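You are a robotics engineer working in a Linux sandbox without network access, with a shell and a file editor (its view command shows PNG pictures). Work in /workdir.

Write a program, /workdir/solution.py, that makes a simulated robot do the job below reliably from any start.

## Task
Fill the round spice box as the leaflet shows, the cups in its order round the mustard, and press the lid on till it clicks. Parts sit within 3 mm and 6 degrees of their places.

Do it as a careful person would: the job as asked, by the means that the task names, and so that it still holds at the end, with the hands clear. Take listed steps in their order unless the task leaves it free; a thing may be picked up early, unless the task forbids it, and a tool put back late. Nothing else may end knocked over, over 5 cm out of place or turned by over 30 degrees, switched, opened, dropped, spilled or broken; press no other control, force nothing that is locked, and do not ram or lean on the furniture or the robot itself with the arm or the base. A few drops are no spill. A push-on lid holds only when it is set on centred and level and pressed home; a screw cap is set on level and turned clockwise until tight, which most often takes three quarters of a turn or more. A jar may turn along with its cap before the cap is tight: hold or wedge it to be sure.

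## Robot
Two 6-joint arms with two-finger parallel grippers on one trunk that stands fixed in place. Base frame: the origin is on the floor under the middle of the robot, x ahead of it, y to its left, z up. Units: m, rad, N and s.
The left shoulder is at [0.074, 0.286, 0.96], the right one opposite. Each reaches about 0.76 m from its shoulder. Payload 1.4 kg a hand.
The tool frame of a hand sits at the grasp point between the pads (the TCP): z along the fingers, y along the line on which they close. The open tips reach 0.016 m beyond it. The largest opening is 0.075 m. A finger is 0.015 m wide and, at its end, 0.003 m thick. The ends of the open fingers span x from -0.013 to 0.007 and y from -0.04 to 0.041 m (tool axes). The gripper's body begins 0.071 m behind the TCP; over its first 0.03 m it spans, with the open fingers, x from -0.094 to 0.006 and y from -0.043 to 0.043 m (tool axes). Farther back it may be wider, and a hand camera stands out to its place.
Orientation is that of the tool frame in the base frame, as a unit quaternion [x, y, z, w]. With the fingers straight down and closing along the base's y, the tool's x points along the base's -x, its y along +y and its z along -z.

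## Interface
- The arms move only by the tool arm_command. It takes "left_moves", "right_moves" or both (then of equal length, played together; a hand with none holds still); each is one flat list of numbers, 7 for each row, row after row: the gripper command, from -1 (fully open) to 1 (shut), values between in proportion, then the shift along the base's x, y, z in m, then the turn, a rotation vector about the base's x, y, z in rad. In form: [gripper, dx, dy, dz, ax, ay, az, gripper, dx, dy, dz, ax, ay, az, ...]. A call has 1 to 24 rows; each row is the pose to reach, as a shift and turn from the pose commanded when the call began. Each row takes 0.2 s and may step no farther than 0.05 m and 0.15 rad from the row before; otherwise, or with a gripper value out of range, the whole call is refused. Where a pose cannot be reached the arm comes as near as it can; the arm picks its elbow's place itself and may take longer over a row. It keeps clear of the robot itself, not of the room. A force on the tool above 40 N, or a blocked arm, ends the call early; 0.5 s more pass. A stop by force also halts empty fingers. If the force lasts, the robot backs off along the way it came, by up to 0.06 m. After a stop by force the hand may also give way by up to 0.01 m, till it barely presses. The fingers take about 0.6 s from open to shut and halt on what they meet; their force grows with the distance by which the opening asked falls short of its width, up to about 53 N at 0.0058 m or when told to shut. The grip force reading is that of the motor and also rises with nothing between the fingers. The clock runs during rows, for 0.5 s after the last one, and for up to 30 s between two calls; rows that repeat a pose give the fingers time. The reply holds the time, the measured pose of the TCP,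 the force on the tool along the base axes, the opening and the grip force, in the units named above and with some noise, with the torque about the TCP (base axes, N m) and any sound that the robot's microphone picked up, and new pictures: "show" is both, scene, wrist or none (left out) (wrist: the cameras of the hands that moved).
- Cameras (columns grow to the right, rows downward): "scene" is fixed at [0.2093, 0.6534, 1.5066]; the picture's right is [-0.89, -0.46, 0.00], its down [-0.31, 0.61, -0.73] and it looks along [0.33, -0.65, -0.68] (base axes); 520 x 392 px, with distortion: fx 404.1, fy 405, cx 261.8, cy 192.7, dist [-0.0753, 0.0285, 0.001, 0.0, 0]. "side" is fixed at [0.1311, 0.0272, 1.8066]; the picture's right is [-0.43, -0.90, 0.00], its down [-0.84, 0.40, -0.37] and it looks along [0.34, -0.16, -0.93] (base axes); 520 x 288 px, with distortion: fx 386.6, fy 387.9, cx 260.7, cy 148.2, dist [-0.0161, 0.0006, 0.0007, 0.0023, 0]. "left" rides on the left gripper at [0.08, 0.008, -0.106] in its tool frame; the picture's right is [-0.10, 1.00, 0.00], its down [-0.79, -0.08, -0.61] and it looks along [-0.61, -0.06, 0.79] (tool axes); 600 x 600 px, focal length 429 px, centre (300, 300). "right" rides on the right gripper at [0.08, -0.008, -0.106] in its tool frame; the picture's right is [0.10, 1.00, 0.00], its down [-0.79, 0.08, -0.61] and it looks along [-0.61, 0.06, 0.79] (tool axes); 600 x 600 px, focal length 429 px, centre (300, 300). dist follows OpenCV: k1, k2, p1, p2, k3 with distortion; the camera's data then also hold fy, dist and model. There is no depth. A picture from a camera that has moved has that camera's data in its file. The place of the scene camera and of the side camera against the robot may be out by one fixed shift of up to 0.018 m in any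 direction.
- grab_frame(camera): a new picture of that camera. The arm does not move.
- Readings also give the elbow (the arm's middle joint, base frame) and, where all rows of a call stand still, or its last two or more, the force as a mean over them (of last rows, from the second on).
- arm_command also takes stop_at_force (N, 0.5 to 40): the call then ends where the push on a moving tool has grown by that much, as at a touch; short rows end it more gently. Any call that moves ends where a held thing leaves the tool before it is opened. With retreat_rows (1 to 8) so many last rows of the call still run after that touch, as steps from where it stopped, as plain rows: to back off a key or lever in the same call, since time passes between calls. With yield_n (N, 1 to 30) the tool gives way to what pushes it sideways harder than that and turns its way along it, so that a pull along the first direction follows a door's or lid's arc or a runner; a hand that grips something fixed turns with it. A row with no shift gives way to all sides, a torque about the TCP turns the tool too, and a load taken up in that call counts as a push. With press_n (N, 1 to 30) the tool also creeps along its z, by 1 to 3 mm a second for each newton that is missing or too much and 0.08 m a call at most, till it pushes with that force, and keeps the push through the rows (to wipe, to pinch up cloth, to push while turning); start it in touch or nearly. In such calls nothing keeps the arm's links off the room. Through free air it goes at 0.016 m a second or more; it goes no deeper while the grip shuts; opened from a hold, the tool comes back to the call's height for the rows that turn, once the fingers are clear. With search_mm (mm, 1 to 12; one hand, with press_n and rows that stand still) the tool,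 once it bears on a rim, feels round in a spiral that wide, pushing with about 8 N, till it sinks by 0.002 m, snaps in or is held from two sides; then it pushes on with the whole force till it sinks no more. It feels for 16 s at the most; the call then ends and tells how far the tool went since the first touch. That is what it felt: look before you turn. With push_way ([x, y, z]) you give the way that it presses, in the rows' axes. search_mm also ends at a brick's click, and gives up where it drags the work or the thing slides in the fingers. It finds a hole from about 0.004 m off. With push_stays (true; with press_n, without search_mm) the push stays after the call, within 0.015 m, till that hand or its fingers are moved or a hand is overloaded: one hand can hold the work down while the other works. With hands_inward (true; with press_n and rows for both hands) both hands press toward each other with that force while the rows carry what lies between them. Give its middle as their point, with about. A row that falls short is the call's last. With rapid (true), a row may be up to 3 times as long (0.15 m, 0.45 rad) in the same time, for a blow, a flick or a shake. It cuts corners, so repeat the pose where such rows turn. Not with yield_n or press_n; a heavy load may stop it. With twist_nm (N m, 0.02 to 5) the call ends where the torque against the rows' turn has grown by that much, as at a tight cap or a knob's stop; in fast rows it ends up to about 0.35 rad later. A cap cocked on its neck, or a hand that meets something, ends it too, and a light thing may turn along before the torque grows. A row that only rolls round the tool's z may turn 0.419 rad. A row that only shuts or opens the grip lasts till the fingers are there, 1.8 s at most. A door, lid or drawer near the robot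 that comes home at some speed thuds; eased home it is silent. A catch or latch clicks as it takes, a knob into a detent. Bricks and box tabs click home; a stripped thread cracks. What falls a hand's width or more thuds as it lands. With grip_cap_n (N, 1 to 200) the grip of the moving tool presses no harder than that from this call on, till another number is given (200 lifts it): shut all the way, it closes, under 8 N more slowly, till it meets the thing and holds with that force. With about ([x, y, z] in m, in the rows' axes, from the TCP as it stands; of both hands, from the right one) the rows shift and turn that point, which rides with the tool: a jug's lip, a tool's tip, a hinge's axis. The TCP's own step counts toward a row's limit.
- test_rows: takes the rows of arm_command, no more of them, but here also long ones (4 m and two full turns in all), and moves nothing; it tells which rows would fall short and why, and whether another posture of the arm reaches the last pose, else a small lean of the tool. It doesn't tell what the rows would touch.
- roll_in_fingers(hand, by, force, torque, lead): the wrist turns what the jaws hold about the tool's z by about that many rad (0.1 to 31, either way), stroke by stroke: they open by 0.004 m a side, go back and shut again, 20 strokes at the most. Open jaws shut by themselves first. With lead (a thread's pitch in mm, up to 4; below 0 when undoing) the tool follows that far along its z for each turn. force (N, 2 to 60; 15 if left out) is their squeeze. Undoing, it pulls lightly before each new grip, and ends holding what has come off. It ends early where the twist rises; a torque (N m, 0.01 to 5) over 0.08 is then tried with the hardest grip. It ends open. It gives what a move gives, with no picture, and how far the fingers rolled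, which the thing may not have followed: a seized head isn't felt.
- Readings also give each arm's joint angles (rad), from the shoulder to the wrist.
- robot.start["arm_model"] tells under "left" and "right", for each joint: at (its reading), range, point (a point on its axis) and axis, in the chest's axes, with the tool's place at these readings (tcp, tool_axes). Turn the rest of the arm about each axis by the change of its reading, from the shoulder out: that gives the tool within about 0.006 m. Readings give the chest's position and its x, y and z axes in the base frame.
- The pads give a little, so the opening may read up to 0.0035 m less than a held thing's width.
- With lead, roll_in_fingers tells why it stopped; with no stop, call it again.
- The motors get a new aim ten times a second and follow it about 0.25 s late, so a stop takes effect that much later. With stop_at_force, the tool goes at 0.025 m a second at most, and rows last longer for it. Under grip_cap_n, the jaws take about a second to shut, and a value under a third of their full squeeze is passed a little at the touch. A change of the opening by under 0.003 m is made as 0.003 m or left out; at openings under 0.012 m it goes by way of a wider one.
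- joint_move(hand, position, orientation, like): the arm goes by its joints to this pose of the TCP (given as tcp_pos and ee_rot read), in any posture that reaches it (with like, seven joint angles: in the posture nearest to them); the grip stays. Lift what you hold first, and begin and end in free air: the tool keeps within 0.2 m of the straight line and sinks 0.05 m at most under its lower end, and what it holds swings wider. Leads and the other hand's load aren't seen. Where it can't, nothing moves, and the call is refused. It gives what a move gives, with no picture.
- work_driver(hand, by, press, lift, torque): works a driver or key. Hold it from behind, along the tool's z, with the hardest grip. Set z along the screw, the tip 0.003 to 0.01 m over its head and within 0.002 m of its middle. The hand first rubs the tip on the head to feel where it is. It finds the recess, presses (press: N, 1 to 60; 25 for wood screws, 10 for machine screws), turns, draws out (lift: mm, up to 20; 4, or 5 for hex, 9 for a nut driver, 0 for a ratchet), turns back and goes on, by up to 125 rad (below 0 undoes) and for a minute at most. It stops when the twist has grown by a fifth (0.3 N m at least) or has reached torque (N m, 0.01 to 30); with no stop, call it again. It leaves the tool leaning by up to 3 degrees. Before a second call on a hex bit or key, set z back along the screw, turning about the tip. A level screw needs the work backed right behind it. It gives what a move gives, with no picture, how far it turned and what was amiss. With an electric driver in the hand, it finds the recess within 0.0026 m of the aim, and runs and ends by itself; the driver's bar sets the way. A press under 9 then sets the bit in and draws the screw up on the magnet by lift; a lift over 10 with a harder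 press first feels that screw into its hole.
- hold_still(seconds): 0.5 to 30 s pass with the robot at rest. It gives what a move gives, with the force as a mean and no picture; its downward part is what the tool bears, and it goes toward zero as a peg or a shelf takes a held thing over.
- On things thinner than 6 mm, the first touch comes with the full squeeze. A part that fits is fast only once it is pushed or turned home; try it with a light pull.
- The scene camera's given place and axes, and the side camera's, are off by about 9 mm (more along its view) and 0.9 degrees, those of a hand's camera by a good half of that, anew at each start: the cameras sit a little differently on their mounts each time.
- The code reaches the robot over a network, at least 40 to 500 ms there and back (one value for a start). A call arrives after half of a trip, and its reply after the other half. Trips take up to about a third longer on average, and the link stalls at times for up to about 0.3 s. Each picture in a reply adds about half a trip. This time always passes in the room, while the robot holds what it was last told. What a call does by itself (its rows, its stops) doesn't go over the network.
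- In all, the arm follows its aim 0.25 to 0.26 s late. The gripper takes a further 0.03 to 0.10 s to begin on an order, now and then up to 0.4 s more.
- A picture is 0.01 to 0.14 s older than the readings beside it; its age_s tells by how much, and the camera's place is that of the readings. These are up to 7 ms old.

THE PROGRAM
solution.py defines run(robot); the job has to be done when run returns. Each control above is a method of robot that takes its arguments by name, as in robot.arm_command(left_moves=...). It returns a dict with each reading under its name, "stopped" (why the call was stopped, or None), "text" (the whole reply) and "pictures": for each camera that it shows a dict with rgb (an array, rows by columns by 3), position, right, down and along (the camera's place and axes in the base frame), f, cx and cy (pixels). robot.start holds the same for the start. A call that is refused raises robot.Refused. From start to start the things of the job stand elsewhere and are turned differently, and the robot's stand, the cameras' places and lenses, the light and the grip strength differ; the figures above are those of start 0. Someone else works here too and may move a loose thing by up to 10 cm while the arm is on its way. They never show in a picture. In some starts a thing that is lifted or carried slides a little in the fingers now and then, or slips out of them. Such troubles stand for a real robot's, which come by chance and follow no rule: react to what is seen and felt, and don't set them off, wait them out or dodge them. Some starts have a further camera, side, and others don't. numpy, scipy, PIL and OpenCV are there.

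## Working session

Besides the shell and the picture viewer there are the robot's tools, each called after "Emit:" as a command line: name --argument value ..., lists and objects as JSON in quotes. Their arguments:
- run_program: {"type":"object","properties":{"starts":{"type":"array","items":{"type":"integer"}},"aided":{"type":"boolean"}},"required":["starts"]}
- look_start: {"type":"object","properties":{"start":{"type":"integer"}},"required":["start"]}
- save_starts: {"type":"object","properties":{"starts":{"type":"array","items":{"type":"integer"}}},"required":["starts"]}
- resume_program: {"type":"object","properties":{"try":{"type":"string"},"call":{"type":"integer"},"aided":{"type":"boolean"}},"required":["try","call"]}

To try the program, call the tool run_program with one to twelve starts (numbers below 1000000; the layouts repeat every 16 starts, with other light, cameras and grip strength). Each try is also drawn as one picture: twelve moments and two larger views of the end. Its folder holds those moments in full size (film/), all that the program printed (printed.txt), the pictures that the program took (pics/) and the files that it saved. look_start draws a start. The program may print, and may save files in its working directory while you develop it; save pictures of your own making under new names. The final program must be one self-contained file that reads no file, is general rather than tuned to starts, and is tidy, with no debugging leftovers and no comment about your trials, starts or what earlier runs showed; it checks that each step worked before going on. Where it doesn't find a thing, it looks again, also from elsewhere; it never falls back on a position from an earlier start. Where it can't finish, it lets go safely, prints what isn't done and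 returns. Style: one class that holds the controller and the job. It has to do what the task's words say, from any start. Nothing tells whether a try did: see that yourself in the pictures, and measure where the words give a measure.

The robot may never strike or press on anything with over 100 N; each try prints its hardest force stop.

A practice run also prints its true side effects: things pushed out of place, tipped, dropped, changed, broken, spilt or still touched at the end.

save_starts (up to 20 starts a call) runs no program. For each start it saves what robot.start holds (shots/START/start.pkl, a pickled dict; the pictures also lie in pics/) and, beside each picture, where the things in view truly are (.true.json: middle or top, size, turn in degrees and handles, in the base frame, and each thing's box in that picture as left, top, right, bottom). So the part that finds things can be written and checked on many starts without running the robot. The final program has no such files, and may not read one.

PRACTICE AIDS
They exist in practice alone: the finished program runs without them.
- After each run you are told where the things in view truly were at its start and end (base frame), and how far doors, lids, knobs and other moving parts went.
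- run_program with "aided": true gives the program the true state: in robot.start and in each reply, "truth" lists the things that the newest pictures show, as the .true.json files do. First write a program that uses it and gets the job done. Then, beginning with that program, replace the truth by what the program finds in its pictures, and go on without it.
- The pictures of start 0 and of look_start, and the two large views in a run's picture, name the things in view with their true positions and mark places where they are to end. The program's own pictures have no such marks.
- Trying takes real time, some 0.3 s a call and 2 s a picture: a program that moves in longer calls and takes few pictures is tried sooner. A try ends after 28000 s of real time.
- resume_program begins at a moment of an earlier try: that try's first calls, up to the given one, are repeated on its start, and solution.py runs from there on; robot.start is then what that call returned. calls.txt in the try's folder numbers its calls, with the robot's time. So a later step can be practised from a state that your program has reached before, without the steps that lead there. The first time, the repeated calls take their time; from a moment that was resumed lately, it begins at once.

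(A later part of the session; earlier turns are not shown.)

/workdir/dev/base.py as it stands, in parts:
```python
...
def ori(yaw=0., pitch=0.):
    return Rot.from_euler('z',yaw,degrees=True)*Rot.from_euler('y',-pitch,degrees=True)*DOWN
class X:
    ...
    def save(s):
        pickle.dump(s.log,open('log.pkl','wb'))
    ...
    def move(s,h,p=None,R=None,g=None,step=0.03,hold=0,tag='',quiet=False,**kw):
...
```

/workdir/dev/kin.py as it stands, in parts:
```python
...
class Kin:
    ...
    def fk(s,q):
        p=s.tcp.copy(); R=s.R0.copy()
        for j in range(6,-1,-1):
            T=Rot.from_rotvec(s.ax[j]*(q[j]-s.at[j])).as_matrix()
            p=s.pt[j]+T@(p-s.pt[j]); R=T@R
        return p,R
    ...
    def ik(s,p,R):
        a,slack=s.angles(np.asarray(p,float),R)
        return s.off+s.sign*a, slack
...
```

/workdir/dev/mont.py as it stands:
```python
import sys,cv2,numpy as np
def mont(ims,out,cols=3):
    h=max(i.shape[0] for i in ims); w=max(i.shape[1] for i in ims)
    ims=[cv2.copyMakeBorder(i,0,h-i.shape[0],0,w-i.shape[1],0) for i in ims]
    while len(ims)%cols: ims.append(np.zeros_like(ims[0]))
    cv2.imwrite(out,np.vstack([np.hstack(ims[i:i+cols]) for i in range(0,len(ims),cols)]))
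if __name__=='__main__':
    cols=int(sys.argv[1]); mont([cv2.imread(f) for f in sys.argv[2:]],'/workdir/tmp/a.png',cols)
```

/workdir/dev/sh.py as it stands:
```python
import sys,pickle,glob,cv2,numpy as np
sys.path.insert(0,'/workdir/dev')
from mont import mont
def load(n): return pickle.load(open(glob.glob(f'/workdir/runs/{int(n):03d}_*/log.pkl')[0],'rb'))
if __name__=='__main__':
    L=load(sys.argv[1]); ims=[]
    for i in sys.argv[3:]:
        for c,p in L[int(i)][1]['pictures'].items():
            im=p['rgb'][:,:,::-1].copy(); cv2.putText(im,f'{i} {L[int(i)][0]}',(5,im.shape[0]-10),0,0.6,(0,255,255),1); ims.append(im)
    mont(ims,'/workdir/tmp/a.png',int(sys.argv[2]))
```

Emit:
run_program --starts '[2]' --aided true

```text
start 2: the program ran to its end; ended at 88 s after 51 calls; force stops 0; side effects: none; picture: runs/005_start2/film.png
truly, at the start (base frame, m): round spice box middle [0.55, 0.004, 0.764], turned -74.0 degrees; mustard cup middle [0.495, -0.28, 0.762], turned -90.0 degrees; turmeric cup middle [0.41, -0.18, 0.762], turned -90.0 degrees; chilli powder cup middle [0.495, -0.18, 0.762], turned -90.0 degrees; urad dal cup middle [0.58, -0.18, 0.762], turned -90.0 degrees; cumin cup middle [0.41, -0.38, 0.762], turned -90.0 degrees; fennel cup middle [0.495, -0.38, 0.762], turned -90.0 degrees; chana dal cup middle [0.41, -0.28, 0.762], turned -90.0 degrees; inner plate middle [0.436, 0.258, 0.755], turned -93.0 degrees; cinnamon stick middle [0.565, -0.255, 0.751], turned -90.0 degrees; cinnamon stick middle [0.565, -0.345, 0.751], turned -90.0 degrees; little spice spoon middle [0.625, -0.355, 0.754], turned -90.0 degrees; spice box lid middle [0.595, 0.383, 0.773], turned -93.0 degrees; blue tray middle [0.519,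 0.322, 0.747], turned -93.0 degrees; dishcloth middle [0.556, -0.597, 0.759], its own corners [[0.514, -0.574, 0.741], [0.511, -0.653, 0.747], [0.653, -0.644, 0.742], [0.7, -0.522, 0.741]], 27% lying open; navy tray middle [0.52, -0.28, 0.747], turned -90.0 degrees
truly, at the end (base frame, m): round spice box middle [0.55, 0.004, 0.764], turned -74.0 degrees; mustard cup middle [0.495, -0.28, 0.762], turned -90.0 degrees; turmeric cup middle [0.41, -0.18, 0.762], turned -90.0 degrees; chilli powder cup middle [0.495, -0.18, 0.762], turned -90.0 degrees; urad dal cup middle [0.58, -0.18, 0.762], turned -90.0 degrees; cumin cup middle [0.41, -0.38, 0.762], turned -90.0 degrees; fennel cup middle [0.495, -0.38, 0.762], turned -90.0 degrees; chana dal cup middle [0.41, -0.28, 0.762], turned -90.0 degrees; inner plate middle [0.436, 0.258, 0.755], turned -93.0 degrees; cinnamon stick middle [0.565, -0.255, 0.751], turned -90.0 degrees; cinnamon stick middle [0.565, -0.345, 0.751], turned -90.0 degrees; little spice spoon middle [0.625, -0.355, 0.754], turned -90.0 degrees; spice box lid middle [0.595, 0.383, 0.773], turned -93.0 degrees; navy tray middle [0.52, -0.28, 0.747], turned -90.0 degrees; blue tray middle [0.519, 0.322, 0.747], turned -93.0 degrees; dishcloth middle [0.556, -0.597, 0.759], its own corners [[0.514, -0.574, 0.741], [0.511, -0.653, 0.747], [0.653, -0.644, 0.742], [0.7, -0.522, 0.741]], 27% lying open
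.  -0.3] F [-1.1, -0.1, -0.4] op 0.075 0.2 None
32 step right t 62.0 cmd [ 0.473 -0.18   0.84 ] err [ 0.9 -1.1 -0.6] [-0.1  0.1 -0.2] F [-1.7, -0.5, 0.1] op 0.075 0.0 None
33 step right t 63.4 cmd [ 0.472 -0.18   0.84 ] err [ 0.7 -0.9 -0.8] [-0.2  0.  -0.2] F [2.9, 0.3, 0.2] op 0.075 0.0 None
34 step right t 64.7 cmd [ 0.471 -0.18   0.84 ] err [ 1.7 -1.2 -1. ] [-0.2  0.  -0.2] F [1.6, -0.5, -0.3] op 0.075 0.0 None
35 step right t 66.0 cmd [ 0.47 -0.18  0.84] err [ 0.1 -1.6 -2.6] [-0.3  0.5 -0.2] F [1.7, 0.4, -0.5] op 0.075 0.1 None
36 step right t 67.4 cmd [ 0.47  -0.179  0.84 ] err [-0.3 -1.9 -2.7] [-0.3  0.5 -0. ] F [0.9, -0.4, -0.6] op 0.075 0.2 None
37 step right t 68.7 cmd [ 0.47  -0.178  0.84 ] err [-0.2 -2.  -2.5] [-0.2  0.5 -0. ] F [0.8, 0.7, 0.5] op 0.075 0.1 None
38 step right t 70.0 cmd [ 0.47  -0.177  0.84 ] err [-0.1 -2.5 -2.4] [-0.2  0.5 -0. ] F [0.0, -0.8, -0.1] op 0.075 0.1 None
39 step right t 71.4 cmd [ 0.47  -0.176  0.84 ] err [-0.6 -2.5 -2.5] [-0.2  0.5  0.1] F [1.4, 0.1, -0.9] op 0.075 0.0 None
40 step right t 72.7 cmd [ 0.47  -0.177  0.84 ] err [-0.5 -1.5 -2.5] [-0.2  0.5  0.1] F [-0.5, -0.6, 0.8] op 0.075 0.0 None
41 step right t 74.0 cmd [ 0.47  -0.178  0.84 ] err [-0.5 -1.2 -2.2] [-0.1  0.4 -0. ] F [0.5, 0.4, -1.2] op 0.075 0.1 None
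42 step right t 75.3 cmd [ 0.47  -0.179  0.84 ] err [-0.5 -0.2 -2.1] [-0.1  0.4 -0. ] F [1.6, 0.5, -0.9] op 0.075 0.1 None
43 step right t 76.7 cmd [ 0.47 -0.18  0.84] err [-0.3  0.1 -2.4] [-0.1  0.4 -0.1] F [1.9, 0.9, -0.4] op 0.075 0.0 None
44 step right t 78.0 cmd [ 0.47  -0.18   0.841] err [-0.1 -0.2 -3.2] [-0.1  0.4 -0.1] F [0.1, 0.6, -0.5] op 0.075 0.1 None
45 step right t 79.3 cmd [ 0.47  -0.18   0.842] err [ 0.2 -0.1 -2.6] [-0.1  0.2 -0.1] F [0.8, 0.6, -0.3] op 0.075 0.1 None
46 step right t 80.7 cmd [ 0.47  -0.18   0.843] err [-0.1 -0.2 -3.2] [-0.1  0.3 -0.1] F [1.3, 0.3, 0.0] op 0.075 0.0 None
47 step right t 82.0 cmd [ 0.47  -0.18   0.844] err [-0.4 -0.4 -3.9] [-0.1  0.3 -0.1] F [0.2, 0.0, -1.0] op 0.075 0.0 None
48 step right t 83.3 cmd [ 0.47  -0.18   0.843] err [-0.5  0.1 -3. ] [-0.1  0.3 -0. ] F [0.4, 0.1, 0.1] op 0.075 0.1 None
49 step right t 84.7 cmd [ 0.47  -0.18   0.842] err [-0.4 -0.4 -2. ] [-0.1  0.3 -0. ] F [0.5, 0.1, 0.0] op 0.075 0.0 None
50 step right t 86.0 cmd [ 0.47  -0.18   0.841] err [-0.4 -0.4 -1. ] [-0.1  0.3 -0. ] F [0.0, 0.7, -0.2] op 0.075 0.0 None
51 step right t 87.3 cmd [ 0.47 -0.18  0.84] err [-0.9 -0.3 -0.8] [-0.1  0.4 -0. ] F [1.2, -0.3, -0.1] op 0.075 0.0 None
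```

```bash
cd /workdir; head -c 1500 runs/005_start2/printed.txt; cat > tmp/l.py <<'E'
import sys; sys.path.insert(0,'dev')
from sh import *
L=load(5)
print(L[26][0],L[30][1]['truth'][:2])
a=L[30][1]['pictures']['right']['rgb'][:,:,::-1]
b=load(3)[2][1]['pictures']['left']['rgb'][:,:,::-1]
c=load(3)[0][1]['pictures']['left']['rgb'][:,:,::-1]
mont([cv2.resize(a[:270],None,fx=3,fy=3,interpolation=cv2.INTER_CUBIC)],'tmp/a.png',1)
E
python3 tmp/l.py
```

```text
1  left t 2.1 cmd [0.3  0.3  0.97] err [-0.3  0.1  0.4] [0.5 0.3 0. ] F [1.5, 0.0, 0.1] op 0.075 0.0 None
24 go right t 52.0 cmd [ 0.47 -0.18  0.84] err [ 0.3 -1.7 -3.5] [-0.1  0.5 -0.3] F [5.4, 0.9, -0.7] op 0.075 0.0 None
25 wait right t 53.2 cmd [ 0.47 -0.18  0.84] err [-0.3 -2.3 -3.9] [-0.1  0.5 -0.3] F [0.8, 0.7, -0.2] op 0.075 0.1 None
26 wait right t 54.4 cmd [ 0.47 -0.18  0.84] err [-0.4 -2.3 -3.9] [-0.1  0.5 -0.3] F [1.8, -0.7, 0.3] op 0.075 0.1 None
27 wait right t 55.5 cmd [ 0.47 -0.18  0.84] err [-0.4 -2.3 -3.9] [-0.1  0.5 -0.3] F [1.5, 1.3, -0.8] op 0.075 0.0 None
28 step right t 56.7 cmd [ 0.471 -0.18   0.84 ] err [-1.2 -2.  -3.8] [-0.2  0.6 -0.1] F [0.5, 0.1, 0.5] op 0.075 0.1 None
29 step right t 58.1 cmd [ 0.472 -0.18   0.84 ] err [ 0.1 -1.6 -1.9] [-0.2  0.3 -0.3] F [0.9, -0.4, -0.2] op 0.075 0.0 None
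30 step right t 59.4 cmd [ 0.473 -0.18   0.84 ] err [ 0.  -1.2 -1.1] [-0.2  0.  -0.3] F [-1.1, -0.7, -0.6] op 0.075 0.0 None
31 step right t 60.7 cmd [ 0.474 -0.18   0.84 ] err [-0.2 -1.2 -0.6] [-0.2  0.  -0.3] F [-1.1, -0.1, -0.4] op 0.075 0.2 None
32 step right t 62.0 cmd [ 0.473 -0.18   0.84 ] err [ 0.9 -1.1 -0.6] [-0.1  0.1 -0.2] F [-1.7, -0.5, 0.1] op 0.075 0.0 None
33 step right t 63.4 cmd [ 0.472 -0.18   0.84 ] err [ 0.7 -0.9 -0.8] [-0.2  0.  -0.2] F [2.9, 0.3, 0.2] op 0.075 0.0 None
34 step right t 64.7 cmd [ 0.471 -0.18   0.84 ] err [ 1.7 -1.2 -1. ] [-0.2  0.  -0.2] F [1.6, -0.5, -0.3] op 0.075 0.0 None
35 step right t 66.0 cmd [ 0.47 -0.18  0.84] err [wait [{'name': 'round spice box', 'centre': [0.55, 0.004, 0.764], 'size': [0.167, 0.167, 0.048], 'yaw': -74.0, 'tilt': 0, 'foot_top_z': [0.74, 0.788]}, {'name': 'mustard cup', 'centre': [0.495, -0.28, 0.762], 'size': [0.048, 0.048, 0.036], 'yaw': -90.0, 'tilt': 0, 'foot_top_z': [0.744, 0.78]}]
```

View /workdir/tmp/a.png

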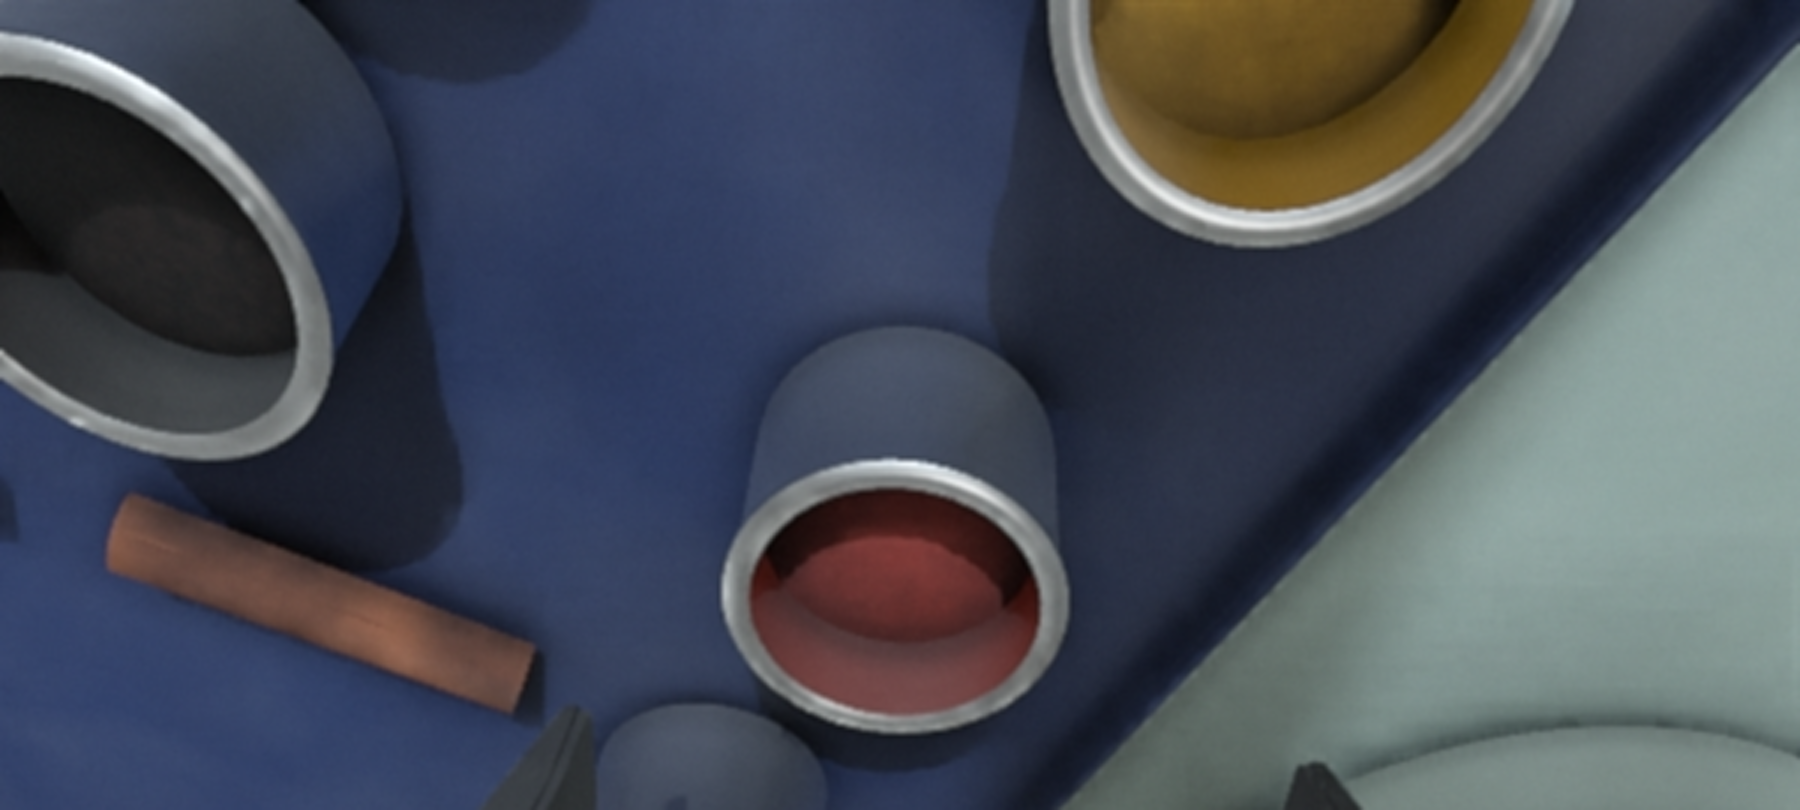

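```bash
cd /workdir; cat > dev/vis0.py <<'E'
import numpy as np, cv2
from scipy.spatial.transform import Rotation as Rot
from scipy.optimize import least_squares
class Cam:
    def __init__(s,p):
        s.c=np.array(p['position'],float); s.R=Rot.from_matrix(np.array([p['right'],p['down'],p['along']]).T).as_matrix()
        s.f=p['f']; s.pp=np.array([p['cx'],p['cy']])-0.5; s.rgb=p['rgb']
        s.im=cv2.GaussianBlur(p['rgb'].astype(np.float32),(0,0),0.8)
    def proj(s,P):
        q=(P-s.c)@s.R; return q[...,:2]/q[...,2:]*s.f+s.pp
    def ray(s,u):
        u=(np.asarray(u,float)-s.pp)/s.f; d=np.concatenate([u,np.ones(u.shape[:-1]+(1,))],-1)@s.R.T
        return d/np.linalg.norm(d,axis=-1,keepdims=True)
    def onz(s,u,z):
        d=s.ray(u); return s.c+d*((z-s.c[2])/d[...,2:])
    def samp(s,u):
        sh=u.shape[:-1]; u=u.reshape(-1,sh[-1],2).astype(np.float32)
        return cv2.remap(s.im,u[...,0],u[...,1],cv2.INTER_LINEAR,borderMode=cv2.BORDER_REPLICATE).reshape(sh+(3,))
    def top(s,c,z,half,res):
        n=int(2*half/res); a=half-(np.arange(n)+0.5)*res
        P=np.stack([c[0]+a[:,None]+0*a,c[1]+a+0*a[:,None],np.full((n,n),z)],-1)
        u=s.proj(P).astype(np.float32)
        return cv2.remap(s.rgb,u[...,0],u[...,1],cv2.INTER_CUBIC)
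def circ(c,r,n=72):
    a=np.arange(n)*2*np.pi/n; return np.array(c)+r*np.stack([np.cos(a),np.sin(a),0*a],1)
def rings(cam):
    g=cam.im.min(2); th=cv2.morphologyEx(g,cv2.MORPH_TOPHAT,np.ones((15,15),np.uint8))
    cs,hi=cv2.findContours((th>22).astype(np.uint8),cv2.RETR_CCOMP,cv2.CHAIN_APPROX_NONE); out=[]
    for c,h in zip(cs,hi[0]):
        if h[3]<0 or len(c)<80: continue
        P=cam.onz(c[:,0].astype(float),0.78)[:,:2]
        x=np.linalg.lstsq(np.c_[2*P,np.ones(len(P))],(P**2).sum(1),rcond=None)[0]; d=np.linalg.norm(P-x[:2],axis=1)
        if 0.016<d.mean()<0.024 and d.std()<0.001: out.append((x[:2],cam.proj(np.r_[x[:2],0.78])))
    return out
def snap(cam,P,k,pol):
    u=cam.proj(P); t=np.roll(u,-1,0)-np.roll(u,1,0); n=np.c_[t[:,1],-t[:,0]]; n/=np.linalg.norm(n,axis=1,keepdims=True)
    if ((u-u.mean(0))*n).sum()<0: n=-n
    o=np.arange(-k-1,k+1.01,0.25); v=cam.samp(u[:,None]+n[:,None]*o[:,None])
    g=v[:,4:]-v[:,:-4]; g=g.mean(2)*pol if pol else np.linalg.norm(g,axis=2)/1.73; i=g.argmax(1)
    return u+n*o[2:-2][i][:,None],n,g.max(1)
E
cat > tmp/c.py <<'E'
import sys; sys.path.insert(0,'dev')
from sh import *; from vis0 import *; from kin import *
np.set_printoptions(precision=2,suppress=True,linewidth=170)
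L=load(sys.argv[1]); st=L[0][1]
C=np.array([t['centre'] for t in st['truth'] if 'cup' in t['name']]); C[:,2]=0.78
out=[]
for i,(tag,r) in enumerate(L):
    if tag not in('cal','step'): continue
    cam=Cam(r['pictures']['right']); c0,R0=cam.c.copy(),cam.R.copy()
    rg=rings(cam)
    def setp(x): cam.c=c0+x[:3]; cam.R=Rot.from_rotvec(x[3:]).as_matrix()@R0
    if tag=='cal' or L[i-1][0]!='step':
        if len(rg)<1: continue
        idx=[np.argmin(np.linalg.norm(C[:,:2]-a,axis=1)) for a,b in rg]; U=np.array([b for a,b in rg])
        xp=out[-1][1] if out else np.zeros(6)
        def f(x): setp(x); return np.r_[(cam.proj(C[idx])-U).ravel(),(x-xp)[:3]*50,(x-xp)[3:]*10]
        x=least_squares(f,np.zeros(6)).x
    for k in ((10,8,6,3,2,2) if tag=='step' else (5,3,2,2)):
        setp(x); D=[]
        for c in C:
            for rad,pol in((0.024,-1),(0.020,1)):
                P=circ(c,rad); u,n,g=snap(cam,P,k,pol); m=(g>8)&(u>3).all(1)&(u<596).all(1); D.append(np.c_[P,u,n][m])
        D=np.vstack(D)
        def f(x): setp(x); return ((cam.proj(D[:,:3])-D[:,3:5])*D[:,5:]).sum(1)
        s=least_squares(f,x,loss='cauchy',f_scale=0.5); x=s.x
    setp(x); Rt=Rot.from_quat(r['right_ee_rot']).as_matrix(); p=np.array(r['right_tcp_pos'])
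    pt=cam.c+cam.R@R0.T@(p-c0)
    if tag=='cal' or i%3==0: print(i,len(rg),'res %.2f'%np.median(abs(s.fun)),'dtcp',(pt-p)*1000,'rot',np.degrees(x[3:]),'tool:',Rt.T@(pt-p)*1000,Rt.T@np.degrees(x[3:]),'q',np.array(r['right_joint angles'])[[0,1,3,4,5,6]])
    out.append((i,x,cam.c.copy(),cam.R.copy()))
pickle.dump(out,open(f'tmp/cal{sys.argv[1]}.pkl','wb'))
E
python3 tmp/c.py 5
```

```text
2 4 res 0.48 dtcp [ 6.32 -5.16  2.88] rot [-0.83 -1.1   1.91] tool: [-6.93 -5.18 -0.27] [ 0.04 -1.08 -2.09] q [0.06 0.16 2.06 0.52 1.58 0.05]
3 5 res 0.48 dtcp [ 5.9  -3.79 -2.19] rot [-0.31 -1.55  2.25] tool: [-5.95 -3.94  1.75] [ 0.35 -1.35 -2.37] q [-0.02  0.68  1.14  1.34  1.49 -0.02]
4 4 res 0.28 dtcp [ 2.1  -7.02  1.25] rot [-0.35 -0.66  1.94] tool: [-5.29 -5.12  0.97] [-0.58 -0.97 -1.75] q [0.24 0.36 1.68 0.96 1.86 0.73]
5 4 res 0.47 dtcp [ 2.33 -6.17  1.  ] rot [-0.48 -0.78  2.18] tool: [-5.13 -4.21  0.73] [-0.6  -1.03 -2.05] q [0.17 0.35 1.75 0.84 1.8  0.67]
6 5 res 0.26 dtcp [-2.28 -5.48 -0.73] rot [-0.22 -1.03  2.35] tool: [-3.49 -4.71  1.17] [-0.99 -0.77 -2.25] q [0.1  0.53 1.24 1.35 1.67 1.14]
7 4 res 0.46 dtcp [-2.   -6.08 -0.89] rot [-0.3  -0.95  2.35] tool: [-4.18 -4.8   1.11] [-0.94 -0.61 -2.29] q [0.05 0.41 1.56 1.07 1.65 1.1 ]
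8 3 res 0.48 dtcp [-5.54 -2.62 -1.99] rot [-0.38 -1.28  2.43] tool: [-2.88 -5.56  1.54] [-0.89 -0.38 -2.6 ] q [-0.12  0.55  1.26  1.35  1.42  1.45]
9 3 res 0.48 dtcp [-5.97 -2.75 -2.38] rot [-0.24 -1.56  2.41] tool: [-3.26 -5.96  1.62] [-0.91 -0.25 -2.72] q [-0.21  0.59  1.32  1.29  1.32  1.35]
10 4 res 0.27 dtcp [-0.16 -7.34 -1.07] rot [-0.27 -1.08  2.04] tool: [-5.04 -5.32  1.15] [-0.72 -0.85 -2.04] q [0.04 0.41 1.45 1.19 1.59 0.83]
11 4 res 0.45 dtcp [ 0.29 -7.34  0.03] rot [-0.02 -0.92  2.01] tool: [-5.28 -4.96  1.24] [-0.93 -0.83 -1.82] q [0.14 0.56 1.37 1.19 1.75 0.92]
12 5 res 0.26 dtcp [ 5.98 -5.68  0.49] rot [-0.41 -0.93  1.92] tool: [-5.92 -5.66  1.12] [ 0.14 -1.17 -1.83] q [0.17 0.36 1.56 1.09 1.72 0.15]
13 5 res 0.27 dtcp [ 5.95 -4.11 -0.88] rot [-0.41 -1.23  2.24] tool: [-5.89 -4.1   1.26] [ 0.27 -1.23 -2.26] q [0.05 0.51 1.35 1.22 1.57 0.05]
14 5 res 0.28 dtcp [ 8.41 -0.39  1.75] rot [-0.7  -1.32  2.15] tool: [-7.21 -4.67  0.33] [ 0.74 -0.97 -2.32] q [ 0.04  0.21  1.82  0.86  1.53 -0.48]
15 5 res 0.26 dtcp [ 8.64 -1.13  1.81] rot [-0.92 -1.68  2.02] tool: [-7.24 -5.13  0.58] [ 0.71 -0.82 -2.56] q [-0.15  0.22  1.89  0.76  1.26 -0.62]
16 2 res 0.48 dtcp [9.02 1.63 1.25] rot [-0.49 -1.93  1.81] tool: [-6.07 -6.94  0.77] [ 1.14 -0.49 -2.39] q [-0.14  0.41  1.67  0.94  1.23 -1.16]
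17 3 res 0.48 dtcp [8.56 2.45 0.74] rot [-0.22 -1.4   1.91] tool: [-6.38 -6.25  0.15] [ 1.14 -0.58 -2.01] q [ 0.04  0.42  1.46  1.18  1.51 -1.01]
18 4 res 0.53 dtcp [ 6.76  5.38 -3.1 ] rot [ 0.9  -1.33  2.13] tool: [-5.7  -6.72  2.58] [ 1.52 -0.91 -1.99] q [ 0.19  0.58  1.34  1.24  1.67 -1.37]
19 4 res 0.51 dtcp [ 6.9   7.63 -0.24] rot [-0.22 -1.68  2.24] tool: [-7.59 -6.89  0.91] [ 1.48  0.21 -2.37] q [ 0.03  0.54  1.36  1.24  1.49 -1.54]
20 1 res 0.44 dtcp [ 9.07  0.4  -0.14] rot [-0.27 -1.2   1.98] tool: [-6.57 -6.15  1.22] [ 0.89 -0.82 -2.  ] q [ 0.09  0.36  1.53  1.13  1.58 -0.71]
21 3 res 0.27 dtcp [8.97 0.64 1.51] rot [-0.75 -1.88  1.98] tool: [-7.03 -5.74  0.96] [ 0.9  -0.68 -2.6 ] q [-0.22  0.27  1.8   0.89  1.2  -0.95]
22 4 res 0.47 dtcp [ 6.27 -5.3   1.44] rot [-0.54 -1.05  1.92] tool: [-6.33 -5.4   0.55] [ 0.05 -1.16 -1.93] q [0.11 0.33 1.79 0.77 1.66 0.09]
23 3 res 0.48 dtcp [ 6.11 -4.03 -1.57] rot [-0.02 -1.18  2.23] tool: [-6.18 -3.88  1.66] [ 0.12 -1.38 -2.11] q [0.11 0.79 1.04 1.38 1.66 0.11]
30 1 res 0.44 dtcp [ 8.05 -2.78  1.04] rot [-0.88 -1.25  1.9 ] tool: [-6.68 -5.33  0.71] [ 0.72 -0.88 -2.15] q [ 0.28  0.63  1.55  0.7   1.55 -0.06]
33 1 res 0.49 dtcp [ 8.06 -3.23  0.86] rot [-0.85 -1.16  1.91] tool: [-6.48 -5.78  0.85] [ 0.66 -0.81 -2.15] q [ 0.28  0.63  1.55  0.7   1.55 -0.06]
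36 1 res 0.47 dtcp [ 7.95 -3.11  0.7 ] rot [-0.9  -1.26  1.88] tool: [-6.38 -5.64  0.93] [ 0.76 -0.88 -2.13] q [ 0.28  0.63  1.56  0.7   1.55 -0.06]
39 1 res 0.46 dtcp [ 7.87 -3.2   0.66] rot [-0.91 -1.27  1.85] tool: [-6.25 -5.71  0.93] [ 0.78 -0.88 -2.11] q [ 0.29  0.63  1.56  0.7   1.55 -0.06]
42 1 res 0.48 dtcp [ 7.57 -2.38  0.75] rot [-0.95 -1.26  1.93] tool: [-6.29 -4.82  0.86] [ 0.8  -0.86 -2.2 ] q [ 0.29  0.63  1.56  0.7   1.55 -0.06]
45 1 res 0.45 dtcp [ 7.52 -1.16  0.7 ] rot [-0.99 -1.27  2.02] tool: [-6.63 -3.64  1.03] [ 0.8  -0.86 -2.31] q [ 0.28  0.62  1.56  0.7   1.55 -0.06]
48 1 res 0.49 dtcp [ 7.58 -1.77  0.85] rot [-0.9  -1.27  2.01] tool: [-6.53 -4.26  0.83] [ 0.73 -0.88 -2.27] q [ 0.29  0.62  1.56  0.7   1.55 -0.06]
51 1 res 0.49 dtcp [ 7.63 -1.61  0.74] rot [-0.97 -1.3   2.01] tool: [-6.6  -4.12  0.95] [ 0.8  -0.89 -2.29] q [ 0.28  0.62  1.56  0.7   1.55 -0.06]
```

```bash
cd /workdir; cat > tmp/c2.py <<'E'
import sys; sys.path.insert(0,'dev')
from sh import *; from vis0 import *; from kin import *
np.set_printoptions(precision=2,suppress=True,linewidth=170)
L=load(sys.argv[1]); st=L[0][1]; O=pickle.load(open(f'tmp/cal{sys.argv[1]}.pkl','rb'))
k=Kin(st['arm_model']['right'],np.array(st['chest position'])); J=[0,1,3,4,5,6]
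D=[]
for i,x,c,R in O:
    if L[i][0]!='cal': continue
    r=L[i][1]; cam=Cam(r['pictures']['right']); Rt=Rot.from_quat(r['right_ee_rot']).as_matrix(); p=np.array(r['right_tcp_pos'])
    q=np.array(r['right_joint angles']); dq=np.sign(q-np.array(L[i-1][1]['right_joint angles']))
    D.append((q,cam.c,cam.R,c,R,dq))
    if i<6: print('mount',Rt.T@(cam.c-p)*1000,Rot.from_matrix(Rt.T@cam.R).as_euler('xyz',degrees=True),cam.R.T@(p-cam.c)*1000)
def f(x,back,show=False):
    res=[]
    for q,c0,R0,c,R,dq in D:
        p,T=k.fk(q); q2=q.copy(); q2[J]+=x[:6]+back*x[12:18]*dq[J]; p2,T2=k.fk(q2)
        cc=p2+T2@(T.T@(c0-p)+x[6:9]); RR=T2@Rot.from_rotvec(x[9:12]).as_matrix()@T.T@R0
        a=R0.T@(p-c0)
        e=np.r_[(cc+RR@a-c-R@a)*1000,np.degrees(Rot.from_matrix(RR@R.T).as_rotvec())*3]
        if show: print(e/[1,1,1,3,3,3])
        res.append(e)
    return np.r_[np.ravel(res),x[:6]*20,x[9:12]*60]
for back in (0,1):
    s=least_squares(f,np.zeros(18),args=(back,)); x=s.x
    print('off',np.degrees(x[:6]),'mount',x[6:9]*1000,np.degrees(x[9:12]),'back',np.degrees(x[12:]),'rms',np.sqrt((s.fun[:-9].reshape(-1,6)**2).mean(0))/[1,1,1,3,3,3])
E
python3 tmp/c2.py 5
```

```text
mount [  80.28   -6.9  -105.72] [-37.69   0.01  84.43] [ -0.94  -0.86 132.92]
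mount [  79.88   -6.98 -105.26] [-37.72  -0.04  84.33] [ -0.88  -0.99 132.32]
mount [  80.34   -7.13 -105.53] [-37.73  -0.16  84.43] [ -0.4   -0.8  132.82]
mount [  80.43   -6.92 -106.13] [-37.59  -0.12  84.36] [ -0.8   -0.76 133.34]
off [ 0.22 -0.98  0.95 -1.12  0.02 -1.8 ] mount [-4.66 -4.85  3.04] [ 0.18 -0.08 -0.17] back [0. 0. 0. 0. 0. 0.] rms [0.24 0.66 0.85 0.17 0.11 0.15]
off [ 0.2  -0.98  1.07 -1.26 -0.01 -1.79] mount [-4.87 -4.86  2.5 ] [ 0.17 -0.08 -0.18] back [-0.13 -0.02 -0.08 -0.07 -0.1   0.  ] rms [0.35 0.3  0.72 0.15 0.11 0.07]
```

```bash
cd /workdir
cat > dev/e4.py <<'E'
def run(robot):
    x=X(robot); st=robot.start
    K={h:Kin(st['arm_model'][h],np.array(st['chest position'])) for h in('left','right')}
    rng=np.random.default_rng(1)
    try:
        x.move('left',[0.3,0.3,0.97])
        x.move('right',[0.42,-0.08,0.90],ori(0,0))
        R=ori(-90,65); 
        for p in ([0.41,0.03,0.93],):
            print(K['left'].ik(p,R.as_matrix()))
            x.move('left',[0.38,0.15,0.95],R); x.move('left',p,R,hold=2,show='wrist',tag='side')
        x.move('right',g=1,hold=3,show='wrist',tag='shut'); x.move('left',hold=1,show='wrist',tag='side')
        x.move('right',[0.42,-0.1,0.90],ori(-90,0),g=-0.28,hold=2,show='wrist',tag='half'); x.move('left',hold=1,show='wrist',tag='front')
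        x.move('left',[0.41,0.2,0.97],hold=1,show='wrist',tag='front')
        x.move('right',[0.42,-0.08,0.90],ori(0,0)); x.move('left',hold=1,show='wrist',tag='side')
        x.move('left',[0.3,0.3,0.97],ori(0,0))
        p0=np.array([0.43,-0.02,0.84]); R=ori(37,15); p=p0.copy()
        x.move('right',p,R,tag='go')
        for i in range(150):
            s=rng.choice([0.001,0.002,0.005,0.012])
            p=p+rng.normal(0,s,3)-(p-p0)*s*25
            x.move('right',p,hold=int(i>=75)*3,tag='step',step=0.01,quiet=True)
    finally: x.save()
E
cat dev/base.py dev/kin.py dev/e4.py > solution.py
```

```text
(no output)
```

Emit:
run_program --starts '[2]' --aided true

```text
start 2: the program ran to its end; ended at 238 s after 163 calls; force stops 0; side effects: none; picture: runs/006_start2/film.png
truly, at the start (base frame, m): round spice box middle [0.55, 0.004, 0.764], turned -74.0 degrees; mustard cup middle [0.495, -0.28, 0.762], turned -90.0 degrees; turmeric cup middle [0.41, -0.18, 0.762], turned -90.0 degrees; chilli powder cup middle [0.495, -0.18, 0.762], turned -90.0 degrees; urad dal cup middle [0.58, -0.18, 0.762], turned -90.0 degrees; cumin cup middle [0.41, -0.38, 0.762], turned -90.0 degrees; fennel cup middle [0.495, -0.38, 0.762], turned -90.0 degrees; chana dal cup middle [0.41, -0.28, 0.762], turned -90.0 degrees; inner plate middle [0.436, 0.258, 0.755], turned -93.0 degrees; cinnamon stick middle [0.565, -0.255, 0.751], turned -90.0 degrees; cinnamon stick middle [0.565, -0.345, 0.751], turned -90.0 degrees; little spice spoon middle [0.625, -0.355, 0.754], turned -90.0 degrees; spice box lid middle [0.595, 0.383, 0.773], turned -93.0 degrees; blue tray middle [0.519, 0.322, 0.747], turned -93.0 degrees; dishcloth middle [0.556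, -0.597, 0.759], its own corners [[0.514, -0.574, 0.741], [0.511, -0.653, 0.747], [0.653, -0.644, 0.742], [0.7, -0.522, 0.741]], 27% lying open; navy tray middle [0.52, -0.28, 0.747], turned -90.0 degrees
truly, at the end (base frame, m): round spice box middle [0.55, 0.004, 0.764], turned -74.0 degrees; mustard cup middle [0.495, -0.28, 0.762], turned -90.0 degrees; turmeric cup middle [0.41, -0.18, 0.762], turned -90.0 degrees; chilli powder cup middle [0.495, -0.18, 0.762], turned -90.0 degrees; urad dal cup middle [0.58, -0.18, 0.762], turned -90.0 degrees; cumin cup middle [0.41, -0.38, 0.762], turned -90.0 degrees; fennel cup middle [0.495, -0.38, 0.762], turned -90.0 degrees; chana dal cup middle [0.41, -0.28, 0.762], turned -90.0 degrees; inner plate middle [0.436, 0.258, 0.755], turned -93.0 degrees; cinnamon stick middle [0.565, -0.255, 0.751], turned -90.0 degrees; cinnamon stick middle [0.565, -0.345, 0.751], turned -90.0 degrees; little spice spoon middle [0.625, -0.355, 0.754], turned -90.0 degrees; spice box lid middle [0.595, 0.383, 0.773], turned -93.0 degrees; navy tray middle [0.52, -0.28, 0.747], turned -90.0 degrees; blue tray middle [0.519, 0.322, 0.747], turned -93.0 degrees; spice box leaflet middle [0.847, 0.049, 0.873], turned -82.0 degrees
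1  left t 2.1 cmd [0.3  0.3  0.97] err [-0.8  0.   0.4] [0.5 0.3 0. ] F [-1.3, -0.7, -1.0] op 0.075 0.0 None
2  right t 6.1 cmd [ 0.42 -0.08  0.9 ] err [0.3 1.  1. ] [ 0.6 -0.  -0. ] F [-0.3, -1.7, -0.9] op 0.075 0.1 None
(array([ 0.37508047,  0.3252197 ,  0.        ,  1.9451147 ,  0.20543487,
        0.56731029, -0.82088747]), np.float64(0.1762864312973777))
3  left t 9.8 cmd [0.38 0.15 0.95] err [-0.1  0.7  0.2] [ 0.  -0.   0.3] F [-5.6, -2.0, -0.6] op 0.075 0.1 None
4 side left t 12.0 cmd [0.41 0.03 0.93] err [-0.9  1.7  0.9] [-0.2  0.1  0.2] F [-1.5, -0.3, -0.3] op 0.075 0.0 None
5 shut right t 14.2 cmd [ 0.42 -0.08  0.9 ] err [0.7 0.7 1. ] [ 0.3 -0.1 -0. ] F [-0.7, 0.2, -0.2] op 0.0 40.2 None
6 side left t 15.5 cmd [0.41 0.03 0.93] err [-0.8  1.7  0.9] [-0.2  0.2 -0. ] F [-1.3, 0.5, 0.4] op 0.075 0.0 None
7 half right t 19.4 cmd [ 0.42 -0.1   0.9 ] err [-1.2  0.4 -1.9] [-0.2  0.2  0.3] F [-0.4, 0.9, -0.2] op 0.0478 0.0 None
8 front left t 20.8 cmd [0.41 0.03 0.93] err [-0.7  1.5  1. ] [-0.2  0.1  0.1] F [-0.7, 0.4, -0.1] op 0.075 0.1 None
9 front left t 23.1 cmd [0.41 0.2  0.97] err [-1.1  0.3  1.4] [-0.1 -0.1  0. ] F [-2.3, -1.3, 0.2] op 0.075 0.0 None
10  right t 26.6 cmd [ 0.42 -0.08  0.9 ] err [ 0.3 -0.6  1.3] [ 0.3 -0.7 -0.2] F [-2.2, -2.0, -0.5] op 0.0478 0.0 None
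11 side left t 27.8 cmd [0.41 0.2  0.97] err [-1.1  0.1  1.6] [-0.2 -0.  -0.1] F [-1.3, -0.9, -0.6] op 0.075 0.1 None
12  left t 31.8 cmd [0.3  0.3  0.97] err [-1.1 -0.4 -0.7] [-0.1 -0.2 -0.3] F [-4.0, 0.2, -1.8] op 0.075 0.0 None
13 go right t 33.8 cmd [ 0.43 -0.02  0.84] err [ 0.4 -1.   0. ] [-0.2  0.2 -0.5] F [2.2, 1.9, 0.8] op 0.0478 0.2 None
```

```bash
cd /workdir; ls runs; python3 -c "
import sys; sys.path.insert(0,'dev')
from sh import *
L=load(6); print([(i,t) for i,(t,r) in enumerate(L) if r['pictures']])"
```

```text
002_start13
003_start0
004_start8
005_start2
006_start2
[(0, 'start'), (4, 'side'), (5, 'shut'), (6, 'side'), (7, 'half'), (8, 'front'), (9, 'front'), (11, 'side')]
```

```bash
cd /workdir; python3 dev/sh.py 6 3 5 6 7 8 9 11; python3 -c "
import cv2,numpy as np
a=cv2.imread('tmp/a.png'); cv2.imwrite('tmp/a.png',cv2.resize((255*(a/255.)**0.6).astype(np.uint8),None,fx=0.8,fy=0.8,interpolation=cv2.INTER_AREA))"
cat > tmp/j.py <<'E'
import sys; sys.path.insert(0,'dev')
from sh import *; from vis0 import *; from kin import *
import matplotlib; matplotlib.use('Agg'); import matplotlib.pyplot as plt
L=load(6); st=L[0][1]; k=Kin(st['arm_model']['right'],np.array(st['chest position'])); J=[0,1,3,4,5,6]
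S=[r for t,r in L if t in('go','step')]
qc=np.array([k.ik(r['cmd'][1],Rot.from_quat(r['cmd'][2]).as_matrix())[0][J] for r in S]); q=np.array([r['right_joint angles'] for r in S])[:,J]
fig,ax=plt.subplots(2,6,figsize=(18,6))
for j in range(6):
    for h,sl in enumerate((slice(0,75),slice(75,150))):
        ax[h,j].plot((qc[1:,j]-q[:-1,j])[sl]*1e3,(qc[1:,j]-q[1:,j])[sl]*1e3,'.'); ax[h,j].grid(); ax[h,j].set_xlim(-50,50)
plt.tight_layout(); plt.savefig('tmp/b.png',dpi=80)
E
python3 tmp/j.py
```

```text
Traceback (most recent call last):
  File "/workdir/tmp/j.py", line 3, in <module>
    import matplotlib; matplotlib.use('Agg'); import matplotlib.pyplot as plt
    ^^^^^^^^^^^^^^^^^
ModuleNotFoundError: No module named 'matplotlib'
```

View /workdir/tmp/a.png

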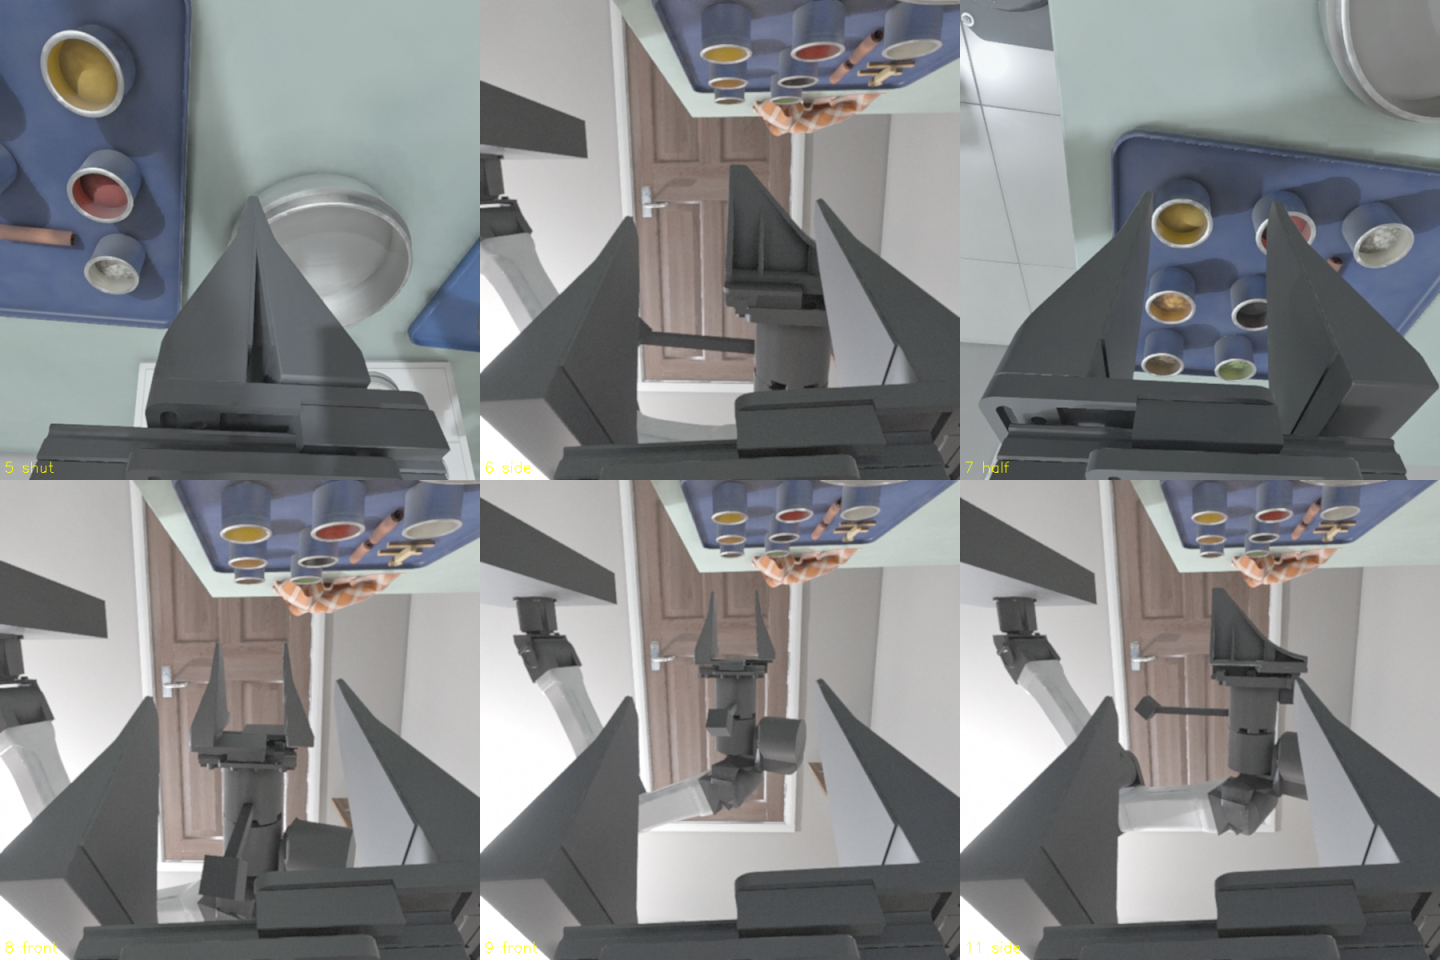

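```bash
cd /workdir; cat > tmp/j.py <<'E'
import sys; sys.path.insert(0,'dev')
from sh import *; from vis0 import *; from kin import *
np.set_printoptions(precision=1,suppress=True,linewidth=170)
L=load(6); st=L[0][1]; k=Kin(st['arm_model']['right'],np.array(st['chest position'])); J=[0,1,3,4,5,6]
S=[r for t,r in L if t in('go','step')]
qc=np.array([k.ik(r['cmd'][1],Rot.from_quat(r['cmd'][2]).as_matrix())[0][J] for r in S]); q=np.array([r['right_joint angles'] for r in S])[:,J]
im=np.full((600,1800,3),255,np.uint8)
for j in range(6):
    for h,sl in enumerate((slice(0,75),slice(75,150))):
        o=np.array([150+300*j,150+300*h])
        for g in range(-30,31,10): cv2.line(im,(o[0]+g*4,o[1]-130),(o[0]+g*4,o[1]+130),(220,220,220) if g else (0,0,0)); 
        for g in range(-10,11,5): cv2.line(im,(o[0]-140,o[1]+g*10),(o[0]+140,o[1]+g*10),(220,220,220) if g else (0,0,0)); 
        for a,b in zip((qc[1:,j]-q[:-1,j])[sl]*1e3,(qc[1:,j]-q[1:,j])[sl]*1e3): cv2.circle(im,(int(o[0]+np.clip(a,-35,35)*4),int(o[1]-b*10)),2,(255,0,0),-1)
cv2.imwrite('tmp/b.png',im)
e=np.array([(r['right_tcp_pos']-r['cmd'][1])*1000 for r in S]); print(e[:75].mean(0),e[:75].std(0),e[75:].mean(0),e[75:].std(0))
print(np.array([r['left_tcp_pos'] for r in S]).std(0)*1000,np.array([r['left_joint angles'] for r in S]).std(0)*1000,np.array([r['left_ee_rot'] for r in S]).std(0)*1000)
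E
python3 tmp/j.py
```

```text
[-0.  -0.4 -1.3] [1.  1.1 2.6] [ 0.2 -0.3 -0.7] [1.  1.2 2.6]
[0.3 0.1 0.2] [0.9 1.1 0.  2.  1.1 1.  0.5] [0.1 0.  0.5 0.5]
```

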